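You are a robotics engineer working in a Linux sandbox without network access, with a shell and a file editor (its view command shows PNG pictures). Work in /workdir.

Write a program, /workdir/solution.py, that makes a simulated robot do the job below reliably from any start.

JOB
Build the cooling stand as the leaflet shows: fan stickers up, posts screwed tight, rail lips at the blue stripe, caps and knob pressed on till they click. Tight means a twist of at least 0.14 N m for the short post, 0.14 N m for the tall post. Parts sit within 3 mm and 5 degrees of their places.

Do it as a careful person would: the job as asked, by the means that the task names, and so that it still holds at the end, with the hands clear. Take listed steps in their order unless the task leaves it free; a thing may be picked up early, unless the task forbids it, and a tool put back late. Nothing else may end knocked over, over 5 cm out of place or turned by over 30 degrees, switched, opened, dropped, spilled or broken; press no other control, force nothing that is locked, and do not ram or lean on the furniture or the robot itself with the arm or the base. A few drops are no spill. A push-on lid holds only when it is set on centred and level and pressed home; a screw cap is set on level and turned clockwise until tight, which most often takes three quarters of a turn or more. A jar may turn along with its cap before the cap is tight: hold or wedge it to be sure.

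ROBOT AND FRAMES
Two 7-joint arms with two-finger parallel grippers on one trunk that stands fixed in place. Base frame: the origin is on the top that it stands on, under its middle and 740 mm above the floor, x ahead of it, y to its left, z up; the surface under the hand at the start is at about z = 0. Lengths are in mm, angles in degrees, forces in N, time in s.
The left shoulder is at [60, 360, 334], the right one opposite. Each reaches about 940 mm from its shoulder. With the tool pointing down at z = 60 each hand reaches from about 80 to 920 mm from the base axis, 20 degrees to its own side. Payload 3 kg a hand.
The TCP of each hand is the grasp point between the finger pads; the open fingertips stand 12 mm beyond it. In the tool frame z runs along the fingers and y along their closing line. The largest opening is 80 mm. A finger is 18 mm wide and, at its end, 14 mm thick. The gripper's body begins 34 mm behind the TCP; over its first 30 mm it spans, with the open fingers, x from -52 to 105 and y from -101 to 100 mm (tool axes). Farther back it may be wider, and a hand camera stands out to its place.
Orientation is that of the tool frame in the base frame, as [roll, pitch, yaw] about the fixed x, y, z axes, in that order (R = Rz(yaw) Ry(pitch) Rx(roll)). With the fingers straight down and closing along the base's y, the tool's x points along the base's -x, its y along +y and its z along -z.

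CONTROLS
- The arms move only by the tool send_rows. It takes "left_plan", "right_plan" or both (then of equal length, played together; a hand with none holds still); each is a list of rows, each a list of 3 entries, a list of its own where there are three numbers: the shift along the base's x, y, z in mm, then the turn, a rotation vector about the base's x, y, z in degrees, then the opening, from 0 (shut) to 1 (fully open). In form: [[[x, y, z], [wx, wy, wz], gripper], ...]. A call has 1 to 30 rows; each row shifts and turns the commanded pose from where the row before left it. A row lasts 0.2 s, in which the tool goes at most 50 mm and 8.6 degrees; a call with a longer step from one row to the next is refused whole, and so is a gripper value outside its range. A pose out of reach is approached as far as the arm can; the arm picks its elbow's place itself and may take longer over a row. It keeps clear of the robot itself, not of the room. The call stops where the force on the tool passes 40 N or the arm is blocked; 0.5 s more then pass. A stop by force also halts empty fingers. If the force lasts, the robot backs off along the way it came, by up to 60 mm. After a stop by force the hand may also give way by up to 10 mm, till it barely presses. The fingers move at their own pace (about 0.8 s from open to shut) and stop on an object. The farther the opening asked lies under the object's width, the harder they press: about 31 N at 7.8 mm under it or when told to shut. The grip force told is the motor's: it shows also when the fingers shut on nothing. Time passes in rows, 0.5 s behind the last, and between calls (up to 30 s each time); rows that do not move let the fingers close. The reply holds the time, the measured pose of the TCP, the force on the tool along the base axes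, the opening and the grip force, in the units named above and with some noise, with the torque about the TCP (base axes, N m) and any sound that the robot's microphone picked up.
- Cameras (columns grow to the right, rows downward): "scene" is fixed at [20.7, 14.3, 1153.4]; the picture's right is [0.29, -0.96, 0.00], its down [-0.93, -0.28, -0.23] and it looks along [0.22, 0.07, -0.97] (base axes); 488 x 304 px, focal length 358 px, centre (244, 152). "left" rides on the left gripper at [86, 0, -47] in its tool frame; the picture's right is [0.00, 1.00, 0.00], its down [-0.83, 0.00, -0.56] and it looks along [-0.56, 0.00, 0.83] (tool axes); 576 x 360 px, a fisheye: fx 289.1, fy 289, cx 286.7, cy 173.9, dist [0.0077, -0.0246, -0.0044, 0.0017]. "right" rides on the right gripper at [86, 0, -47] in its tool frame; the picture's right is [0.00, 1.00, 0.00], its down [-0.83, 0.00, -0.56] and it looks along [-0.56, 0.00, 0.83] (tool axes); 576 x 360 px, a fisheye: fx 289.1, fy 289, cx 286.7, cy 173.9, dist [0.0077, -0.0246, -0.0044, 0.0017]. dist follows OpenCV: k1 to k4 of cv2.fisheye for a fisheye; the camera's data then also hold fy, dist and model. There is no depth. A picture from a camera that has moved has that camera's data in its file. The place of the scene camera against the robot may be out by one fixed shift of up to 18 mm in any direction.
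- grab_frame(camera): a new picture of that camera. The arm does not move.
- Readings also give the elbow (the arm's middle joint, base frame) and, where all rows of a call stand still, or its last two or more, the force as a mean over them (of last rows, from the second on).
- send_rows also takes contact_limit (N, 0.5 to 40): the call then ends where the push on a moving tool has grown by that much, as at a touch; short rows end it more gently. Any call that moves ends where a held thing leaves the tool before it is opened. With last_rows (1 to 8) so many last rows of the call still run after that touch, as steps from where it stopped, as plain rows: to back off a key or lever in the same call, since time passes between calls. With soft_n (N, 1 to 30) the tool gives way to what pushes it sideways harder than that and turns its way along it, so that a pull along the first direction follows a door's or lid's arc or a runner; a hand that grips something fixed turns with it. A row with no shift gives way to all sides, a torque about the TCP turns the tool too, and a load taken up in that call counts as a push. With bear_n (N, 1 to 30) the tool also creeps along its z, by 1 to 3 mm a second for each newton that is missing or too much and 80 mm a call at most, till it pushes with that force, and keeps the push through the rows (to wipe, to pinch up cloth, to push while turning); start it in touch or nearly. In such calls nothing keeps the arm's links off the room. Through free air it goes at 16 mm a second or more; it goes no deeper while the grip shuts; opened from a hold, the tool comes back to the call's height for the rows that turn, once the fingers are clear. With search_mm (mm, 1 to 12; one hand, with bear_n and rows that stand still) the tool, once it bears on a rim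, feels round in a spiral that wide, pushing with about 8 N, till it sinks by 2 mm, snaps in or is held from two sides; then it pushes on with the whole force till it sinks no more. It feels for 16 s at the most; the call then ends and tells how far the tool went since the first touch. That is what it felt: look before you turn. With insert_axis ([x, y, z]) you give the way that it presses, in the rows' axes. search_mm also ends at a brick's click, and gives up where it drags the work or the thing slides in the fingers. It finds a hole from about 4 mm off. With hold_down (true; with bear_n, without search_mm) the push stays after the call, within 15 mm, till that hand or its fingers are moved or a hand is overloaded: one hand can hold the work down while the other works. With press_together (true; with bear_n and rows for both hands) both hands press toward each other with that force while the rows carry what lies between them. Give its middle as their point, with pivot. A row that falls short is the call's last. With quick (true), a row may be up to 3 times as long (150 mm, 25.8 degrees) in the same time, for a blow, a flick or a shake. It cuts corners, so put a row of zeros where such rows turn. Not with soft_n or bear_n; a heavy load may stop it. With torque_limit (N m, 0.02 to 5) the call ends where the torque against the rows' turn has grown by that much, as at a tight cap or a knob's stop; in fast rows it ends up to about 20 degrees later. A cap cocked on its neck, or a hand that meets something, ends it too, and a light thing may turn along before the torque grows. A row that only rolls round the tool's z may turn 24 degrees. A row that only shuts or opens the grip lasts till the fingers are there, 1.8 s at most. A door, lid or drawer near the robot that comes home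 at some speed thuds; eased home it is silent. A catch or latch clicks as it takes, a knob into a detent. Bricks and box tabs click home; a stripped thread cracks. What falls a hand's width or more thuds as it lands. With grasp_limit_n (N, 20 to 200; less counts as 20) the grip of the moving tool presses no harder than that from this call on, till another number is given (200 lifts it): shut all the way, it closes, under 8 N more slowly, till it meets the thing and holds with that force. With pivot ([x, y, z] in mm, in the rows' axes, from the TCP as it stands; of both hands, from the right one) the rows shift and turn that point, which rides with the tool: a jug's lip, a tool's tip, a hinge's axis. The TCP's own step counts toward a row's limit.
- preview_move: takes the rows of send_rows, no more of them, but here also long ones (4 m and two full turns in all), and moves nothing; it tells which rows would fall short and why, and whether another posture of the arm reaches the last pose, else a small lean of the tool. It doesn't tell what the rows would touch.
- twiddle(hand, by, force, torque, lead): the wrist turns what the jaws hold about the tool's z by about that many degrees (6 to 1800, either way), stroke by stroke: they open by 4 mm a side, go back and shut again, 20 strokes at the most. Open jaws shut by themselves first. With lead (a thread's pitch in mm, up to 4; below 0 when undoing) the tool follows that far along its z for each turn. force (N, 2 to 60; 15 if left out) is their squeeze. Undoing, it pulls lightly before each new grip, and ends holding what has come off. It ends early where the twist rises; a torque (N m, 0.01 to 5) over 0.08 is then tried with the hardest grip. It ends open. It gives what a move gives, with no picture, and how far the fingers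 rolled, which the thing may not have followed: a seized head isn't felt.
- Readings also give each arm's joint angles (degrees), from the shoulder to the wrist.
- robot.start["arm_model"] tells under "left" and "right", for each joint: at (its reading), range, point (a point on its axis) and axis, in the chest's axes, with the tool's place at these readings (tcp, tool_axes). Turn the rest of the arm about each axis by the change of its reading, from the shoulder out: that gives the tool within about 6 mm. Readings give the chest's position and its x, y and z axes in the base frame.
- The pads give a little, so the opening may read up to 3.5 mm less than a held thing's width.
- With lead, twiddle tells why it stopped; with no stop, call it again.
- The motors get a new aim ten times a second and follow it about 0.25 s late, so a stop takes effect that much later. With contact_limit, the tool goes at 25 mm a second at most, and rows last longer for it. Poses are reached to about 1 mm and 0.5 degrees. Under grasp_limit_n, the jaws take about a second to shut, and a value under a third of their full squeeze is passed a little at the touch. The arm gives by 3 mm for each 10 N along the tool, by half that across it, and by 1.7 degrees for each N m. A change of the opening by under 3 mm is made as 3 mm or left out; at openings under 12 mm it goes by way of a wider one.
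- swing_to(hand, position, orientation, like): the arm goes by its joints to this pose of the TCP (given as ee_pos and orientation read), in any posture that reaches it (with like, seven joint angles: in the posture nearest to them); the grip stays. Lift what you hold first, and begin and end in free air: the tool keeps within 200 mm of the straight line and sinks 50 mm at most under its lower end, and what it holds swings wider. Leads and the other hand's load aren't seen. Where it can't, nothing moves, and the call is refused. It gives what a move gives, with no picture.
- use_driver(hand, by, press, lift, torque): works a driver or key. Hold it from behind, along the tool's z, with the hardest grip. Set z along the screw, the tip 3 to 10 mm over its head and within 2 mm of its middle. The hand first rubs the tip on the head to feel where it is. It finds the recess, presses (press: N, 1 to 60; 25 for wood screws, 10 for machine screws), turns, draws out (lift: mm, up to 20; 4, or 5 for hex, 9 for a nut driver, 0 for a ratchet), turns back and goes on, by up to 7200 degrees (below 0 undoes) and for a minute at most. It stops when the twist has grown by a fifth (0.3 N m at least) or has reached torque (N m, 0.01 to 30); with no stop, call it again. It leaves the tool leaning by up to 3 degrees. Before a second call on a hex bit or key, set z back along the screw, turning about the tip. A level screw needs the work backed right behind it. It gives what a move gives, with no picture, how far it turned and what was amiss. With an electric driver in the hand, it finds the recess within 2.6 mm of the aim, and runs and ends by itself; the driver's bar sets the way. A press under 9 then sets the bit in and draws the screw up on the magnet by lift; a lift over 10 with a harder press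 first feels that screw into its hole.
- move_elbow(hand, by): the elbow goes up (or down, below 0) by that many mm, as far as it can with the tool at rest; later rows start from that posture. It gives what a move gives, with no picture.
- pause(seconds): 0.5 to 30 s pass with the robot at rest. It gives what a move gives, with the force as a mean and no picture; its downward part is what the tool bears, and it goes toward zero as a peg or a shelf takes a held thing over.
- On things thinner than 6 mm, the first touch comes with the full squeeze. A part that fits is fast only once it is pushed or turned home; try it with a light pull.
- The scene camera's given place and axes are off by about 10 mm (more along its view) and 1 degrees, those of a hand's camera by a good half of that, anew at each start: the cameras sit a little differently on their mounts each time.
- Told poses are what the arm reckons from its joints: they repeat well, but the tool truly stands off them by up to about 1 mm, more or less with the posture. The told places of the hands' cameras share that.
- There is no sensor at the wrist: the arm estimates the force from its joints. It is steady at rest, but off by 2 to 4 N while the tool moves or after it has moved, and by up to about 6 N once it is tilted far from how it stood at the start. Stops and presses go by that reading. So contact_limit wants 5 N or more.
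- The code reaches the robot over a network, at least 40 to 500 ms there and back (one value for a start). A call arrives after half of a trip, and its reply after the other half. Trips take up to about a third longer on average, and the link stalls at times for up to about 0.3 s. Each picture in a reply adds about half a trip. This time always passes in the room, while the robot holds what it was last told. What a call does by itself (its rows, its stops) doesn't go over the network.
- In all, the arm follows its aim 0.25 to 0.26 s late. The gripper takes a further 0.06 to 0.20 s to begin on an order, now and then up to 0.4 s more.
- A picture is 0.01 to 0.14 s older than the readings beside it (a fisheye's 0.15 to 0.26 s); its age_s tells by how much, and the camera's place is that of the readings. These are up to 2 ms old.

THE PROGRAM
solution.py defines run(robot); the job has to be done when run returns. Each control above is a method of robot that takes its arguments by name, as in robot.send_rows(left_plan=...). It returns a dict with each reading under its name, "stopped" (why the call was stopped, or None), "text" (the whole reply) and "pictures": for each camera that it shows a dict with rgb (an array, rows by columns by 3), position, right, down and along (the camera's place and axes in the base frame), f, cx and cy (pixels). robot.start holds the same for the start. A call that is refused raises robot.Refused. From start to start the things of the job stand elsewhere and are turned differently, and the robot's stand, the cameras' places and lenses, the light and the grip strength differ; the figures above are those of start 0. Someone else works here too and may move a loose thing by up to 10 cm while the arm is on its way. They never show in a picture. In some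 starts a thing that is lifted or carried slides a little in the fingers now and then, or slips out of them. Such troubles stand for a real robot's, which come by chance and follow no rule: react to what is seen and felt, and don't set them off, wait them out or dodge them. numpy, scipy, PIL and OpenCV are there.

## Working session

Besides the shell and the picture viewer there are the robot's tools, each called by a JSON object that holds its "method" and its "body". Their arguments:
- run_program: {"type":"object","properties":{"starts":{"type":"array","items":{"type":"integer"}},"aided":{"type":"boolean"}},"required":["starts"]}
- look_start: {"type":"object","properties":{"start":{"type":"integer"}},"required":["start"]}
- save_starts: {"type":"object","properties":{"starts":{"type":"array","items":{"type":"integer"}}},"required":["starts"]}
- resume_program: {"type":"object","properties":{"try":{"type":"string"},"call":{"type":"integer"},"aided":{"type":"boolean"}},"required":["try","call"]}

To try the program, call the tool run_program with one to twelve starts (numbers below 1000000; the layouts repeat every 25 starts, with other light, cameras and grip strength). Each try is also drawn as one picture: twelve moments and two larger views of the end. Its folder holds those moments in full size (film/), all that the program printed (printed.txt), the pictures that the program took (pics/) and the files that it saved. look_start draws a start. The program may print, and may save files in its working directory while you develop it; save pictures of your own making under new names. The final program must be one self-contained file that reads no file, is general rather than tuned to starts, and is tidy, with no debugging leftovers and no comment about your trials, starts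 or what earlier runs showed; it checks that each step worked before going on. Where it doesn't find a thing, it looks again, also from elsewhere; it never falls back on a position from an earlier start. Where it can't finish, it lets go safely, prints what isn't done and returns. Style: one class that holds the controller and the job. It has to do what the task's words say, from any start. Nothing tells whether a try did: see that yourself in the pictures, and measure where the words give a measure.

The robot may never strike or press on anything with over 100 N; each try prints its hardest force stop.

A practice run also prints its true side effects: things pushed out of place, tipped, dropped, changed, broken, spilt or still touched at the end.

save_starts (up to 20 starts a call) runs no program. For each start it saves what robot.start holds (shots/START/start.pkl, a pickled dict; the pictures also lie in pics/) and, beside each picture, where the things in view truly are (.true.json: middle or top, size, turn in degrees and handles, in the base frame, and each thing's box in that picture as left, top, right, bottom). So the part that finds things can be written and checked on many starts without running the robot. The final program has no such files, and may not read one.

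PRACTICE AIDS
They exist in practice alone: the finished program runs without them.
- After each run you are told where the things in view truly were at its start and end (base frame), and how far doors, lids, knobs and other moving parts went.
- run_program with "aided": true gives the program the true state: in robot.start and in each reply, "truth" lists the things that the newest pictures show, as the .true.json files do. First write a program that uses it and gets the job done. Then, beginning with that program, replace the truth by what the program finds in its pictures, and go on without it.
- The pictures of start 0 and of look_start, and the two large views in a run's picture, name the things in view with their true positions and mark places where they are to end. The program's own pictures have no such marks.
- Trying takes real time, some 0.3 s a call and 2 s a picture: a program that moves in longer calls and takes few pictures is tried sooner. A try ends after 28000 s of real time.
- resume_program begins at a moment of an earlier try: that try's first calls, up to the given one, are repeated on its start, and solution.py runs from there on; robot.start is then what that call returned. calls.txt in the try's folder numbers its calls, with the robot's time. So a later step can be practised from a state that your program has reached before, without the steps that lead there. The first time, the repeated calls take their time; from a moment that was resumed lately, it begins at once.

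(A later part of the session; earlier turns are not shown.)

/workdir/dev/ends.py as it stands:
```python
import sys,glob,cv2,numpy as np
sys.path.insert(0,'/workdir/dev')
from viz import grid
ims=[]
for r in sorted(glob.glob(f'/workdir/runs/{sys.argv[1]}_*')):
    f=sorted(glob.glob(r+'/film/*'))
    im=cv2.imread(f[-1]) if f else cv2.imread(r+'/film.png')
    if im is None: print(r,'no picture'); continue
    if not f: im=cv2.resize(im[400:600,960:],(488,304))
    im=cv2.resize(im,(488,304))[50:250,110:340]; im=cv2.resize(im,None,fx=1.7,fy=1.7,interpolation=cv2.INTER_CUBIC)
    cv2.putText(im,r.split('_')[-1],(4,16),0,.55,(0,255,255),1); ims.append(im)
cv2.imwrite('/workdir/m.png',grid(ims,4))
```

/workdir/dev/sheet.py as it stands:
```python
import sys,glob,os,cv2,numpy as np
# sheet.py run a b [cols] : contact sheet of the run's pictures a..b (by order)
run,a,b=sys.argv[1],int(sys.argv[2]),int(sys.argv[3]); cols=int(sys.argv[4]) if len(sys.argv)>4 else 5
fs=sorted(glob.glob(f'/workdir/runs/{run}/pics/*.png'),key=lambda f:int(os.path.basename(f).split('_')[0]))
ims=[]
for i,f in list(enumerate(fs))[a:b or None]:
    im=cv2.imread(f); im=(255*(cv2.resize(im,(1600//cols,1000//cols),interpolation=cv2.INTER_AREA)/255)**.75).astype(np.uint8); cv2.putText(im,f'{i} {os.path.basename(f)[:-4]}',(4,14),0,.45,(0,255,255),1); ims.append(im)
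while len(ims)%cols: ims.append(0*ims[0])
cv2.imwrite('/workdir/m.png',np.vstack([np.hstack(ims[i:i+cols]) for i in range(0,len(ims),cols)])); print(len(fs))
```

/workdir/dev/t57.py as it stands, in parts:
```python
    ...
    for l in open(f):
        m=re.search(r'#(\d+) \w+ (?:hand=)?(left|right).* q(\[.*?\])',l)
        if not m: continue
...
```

```bash
cd /workdir && python dev/ends.py 044 && cat > /tmp/chk.py <<'E'
import numpy as np
D={
707:dict(p=(295,150,-91),f=[(294,75,-1),(296,224,-91),(296,225,-91),(295,149,180),(294,75,180)],l=(222,151,-91),r=(368,150,-91),c=[(276,245),(315,204),(275,170),(274,95),(315,129),(314,54)],s=(224,278)),
710:dict(p=(258,50,-4),f=[(183,56,86),(333,45,176),(259,50,-95),(258,50,176),(333,44,-94)],l=(252,-21,-4),r=(264,123,-4),c=[(205,74),(162,38),(280,69),(237,32),(354,63),(312,26)],s=(125,-12)),
711:dict(p=(312,-143,-93),f=[(311,-142,177),(316,-68,-93),(307,-217,-4),(307,-217,-93)],l=(241,-139,-93),r=(384,-146,-93),c=[(326,-239),(298,-47),(335,-89),(293,-121),(331,-164),(289,-196)],s=(248,-11)),
714:dict(p=(300,177,92),f=[(302,102,2),(298,252,-179),(297,252,-88),(300,177,92),(300,177,-179)],l=(372,179,91),r=(228,176,-88),c=[(322,83),(281,122),(279,197),(320,158),(318,233),(277,272)],s=(375,51)),
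715:dict(p=(235,-86,-5),f=[(235,-85,-95),(161,-78,175),(310,-92,175)],l=(228,-158,-5),r=(241,-14,175),c=[(139,-97),(332,-74),(182,-61),(213,-104),(257,-68),(288,-111)],s=(101,-146)),
718:dict(p=(296,4,-90),f=[(296,79,180),(296,80,-90),(296,5,0),(296,4,-90),(296,-70,180),(296,-71,180)],l=(223,5,-90),r=(368,5,-90),c=[(276,99),(316,59),(276,24),(316,-16),(276,-51),(316,-91)],s=(224,132)),
719:dict(p=(245,90,-18),f=[(173,113,162),(174,113,-108),(245,90,-18),(316,67,162),(317,67,-108)],l=(222,22,-18),r=(267,158,-18),c=[(199,126),(220,77),(148,100),(270,103),(291,54),(342,80)],s=(101,61)),
720:dict(p=(292,-44,2),f=[(217,-46,2),(292,-43,-178),(292,-44,-88),(367,-41,92),(366,-42,-88)],l=(295,-117,2),r=(289,28,-178),c=[(273,-65),(311,-23),(236,-26),(198,-67),(386,-21),(347,-62)],s=(166,-120)),
723:dict(p=(223,128,176),f=[(223,129,-4),(298,123,-94),(148,134,-94),(148,133,-94)],l=(228,199,176),r=(218,56,-4),c=[(319,142),(169,152),(244,147),(276,105),(127,115),(202,110)],s=(356,191)),
}
for k,d in D.items():
    x,y,a=d['p']; t=np.radians(a); R=np.array([[np.cos(t),np.sin(t)],[-np.sin(t),np.cos(t)]])
    loc=lambda q:R@(np.array(q[:2])-(x,y))
    off=lambda q,P:min(np.linalg.norm(loc(q)-p) for p in np.array(P,float))
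    ang=lambda q,m:abs((q[2]-a+m/2)%m-m/2)
    F=[(-75,0),(0,0),(75,0)]; C=[(u+s*20,s*20) for u in(-75,0,75) for s in(1,-1)]
    print(k,'fans/guards %.1f mm %.0f deg'%(max(off(q,F) for q in d['f']),max(ang(q,90) for q in d['f'])),
      'caps %.1f'%max(off(q,C) for q in d['c']),'lipped %.1f mm %.0f deg'%(off(d['l'],[(0,-72)]),ang(d['l'],360)),
      'plain %.1f mm %.0f deg'%(off(d['r'],[(0,72)]),ang(d['r'],180)),'post %.1f'%off(d['s'],[(128,-72),(-128,-72)]))
E
python /tmp/chk.py
echo; P="runs/040_*/printed.txt runs/041_*/printed.txt runs/043_*/printed.txt runs/044_*/printed.txt"
cat $P | grep -v "bears a twist" | sed -E 's/the (fan|guard|cap|knob|short post|tall post|plain rail|lipped rail) /the PART /; s/(left|right)/X/' | sort | uniq -c | sort -rn
echo "tries with slips: $(grep -l slipped $P | wc -l)"; cat $P | grep -o "twist of [0-9.]*" | awk '{print $3}' | sort -n | sed -n '1p;$p;$='
md5sum solution.py runs/04[0134]_*/solution.py | awk '{print $1}' | sort | uniq -c
cp m.png m1.png; python dev/sheet.py 044_start720 -30 0 6
```

```text
707 fans/guards 1.0 mm 1 deg caps 1.2 lipped 1.0 mm 0 deg plain 1.6 mm 0 deg post 1.8
710 fans/guards 1.0 mm 1 deg caps 1.3 lipped 1.3 mm 0 deg plain 1.5 mm 0 deg post 0.9
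711 fans/guards 1.4 mm 1 deg caps 1.0 lipped 0.9 mm 0 deg plain 0.8 mm 0 deg post 1.3
714 fans/guards 0.6 mm 1 deg caps 1.3 lipped 0.5 mm 1 deg plain 1.5 mm 0 deg post 1.5
715 fans/guards 1.6 mm 0 deg caps 0.7 lipped 0.8 mm 0 deg plain 0.4 mm 0 deg post 0.6
718 fans/guards 1.0 mm 0 deg caps 0.0 lipped 1.4 mm 0 deg plain 1.0 mm 0 deg post 0.0
719 fans/guards 0.7 mm 0 deg caps 0.6 lipped 0.9 mm 0 deg plain 0.5 mm 0 deg post 0.1
720 fans/guards 1.1 mm 0 deg caps 0.7 lipped 1.2 mm 0 deg plain 0.5 mm 0 deg post 0.7
723 fans/guards 1.0 mm 0 deg caps 0.9 lipped 0.8 mm 0 deg plain 0.2 mm 0 deg post 0.3

     25 The stand is built.
     16 the PART slipped out of the X hand
      8 the PART is no longer where it was
      6 something is in the way of setting the PART down
      4 the X hand was held up
      4 the X hand cannot come down
      4 the PART is not between the fingers
      2 the X arm did not reach its posture
      2 the PART seems to lie the other way round
      1 the plate is no longer where it was
      1 the PART would not go onto its place
      1 the PART met something over its place
tries with slips: 11
0.19
0.41
100
     26 9b07123ac5ff4fc156d98fe5035f726a
188
```

View /workdir/m1.png

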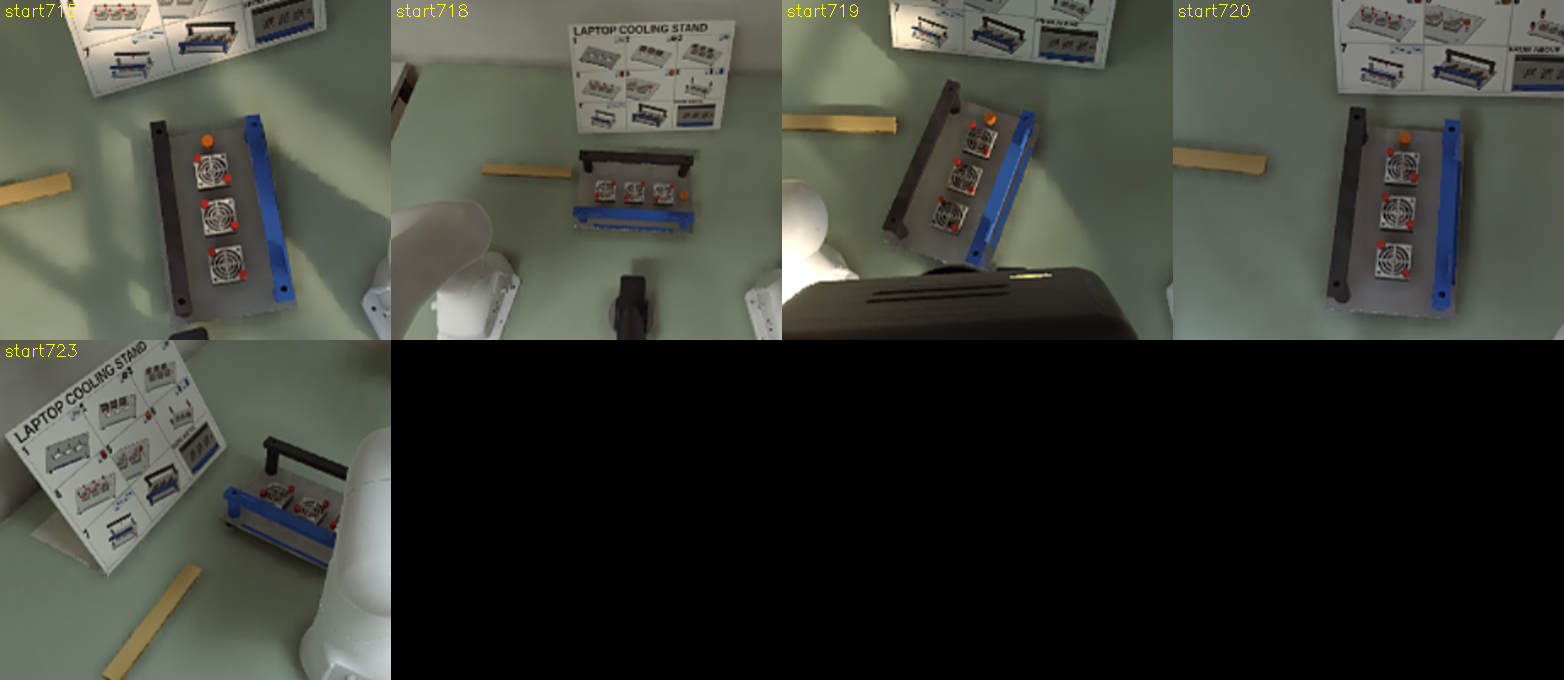

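View /workdir/m.png

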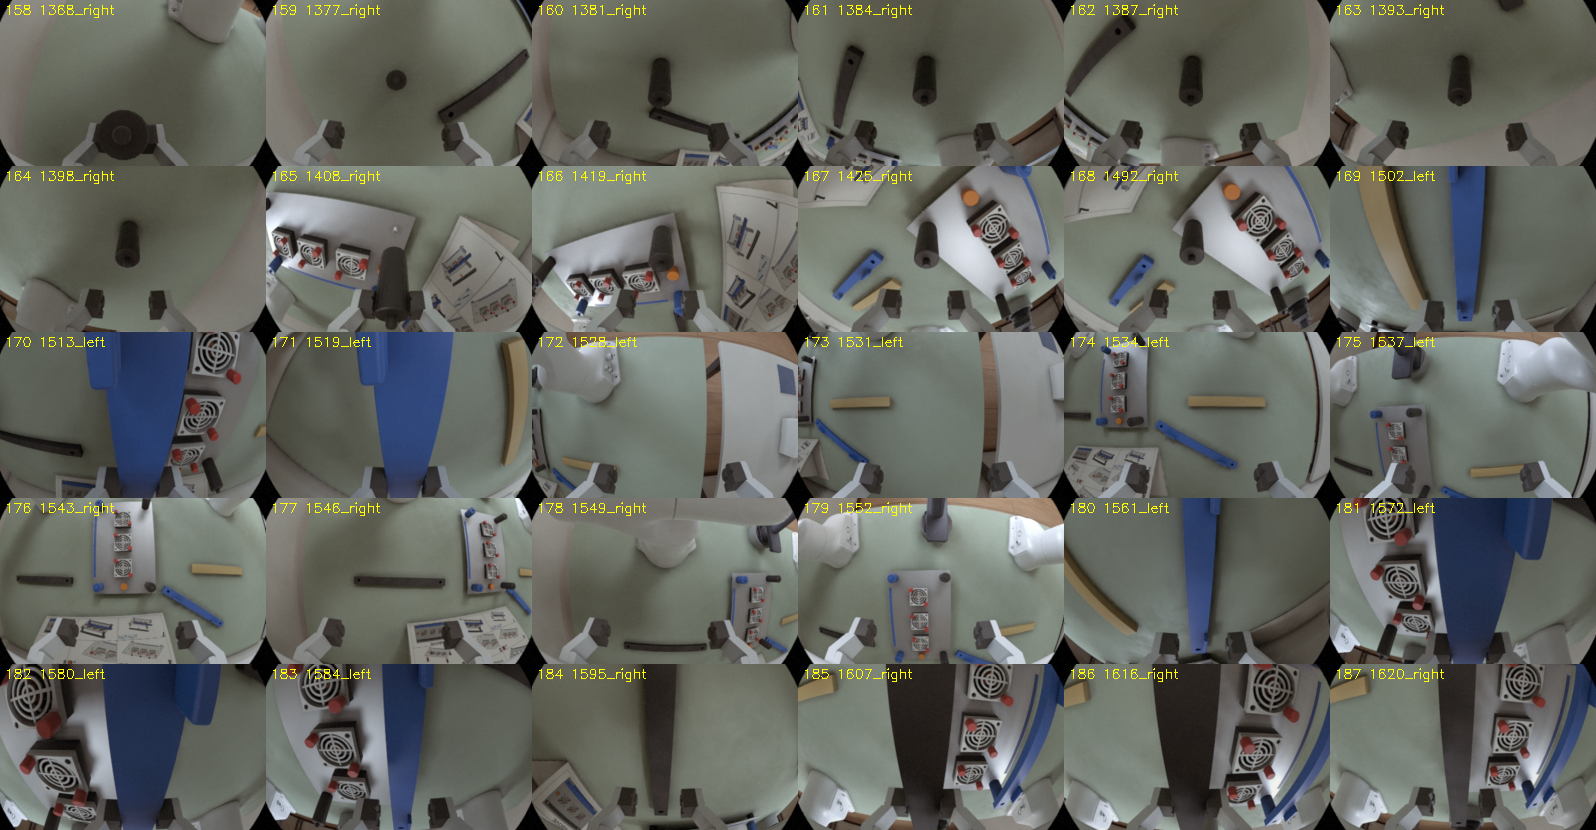

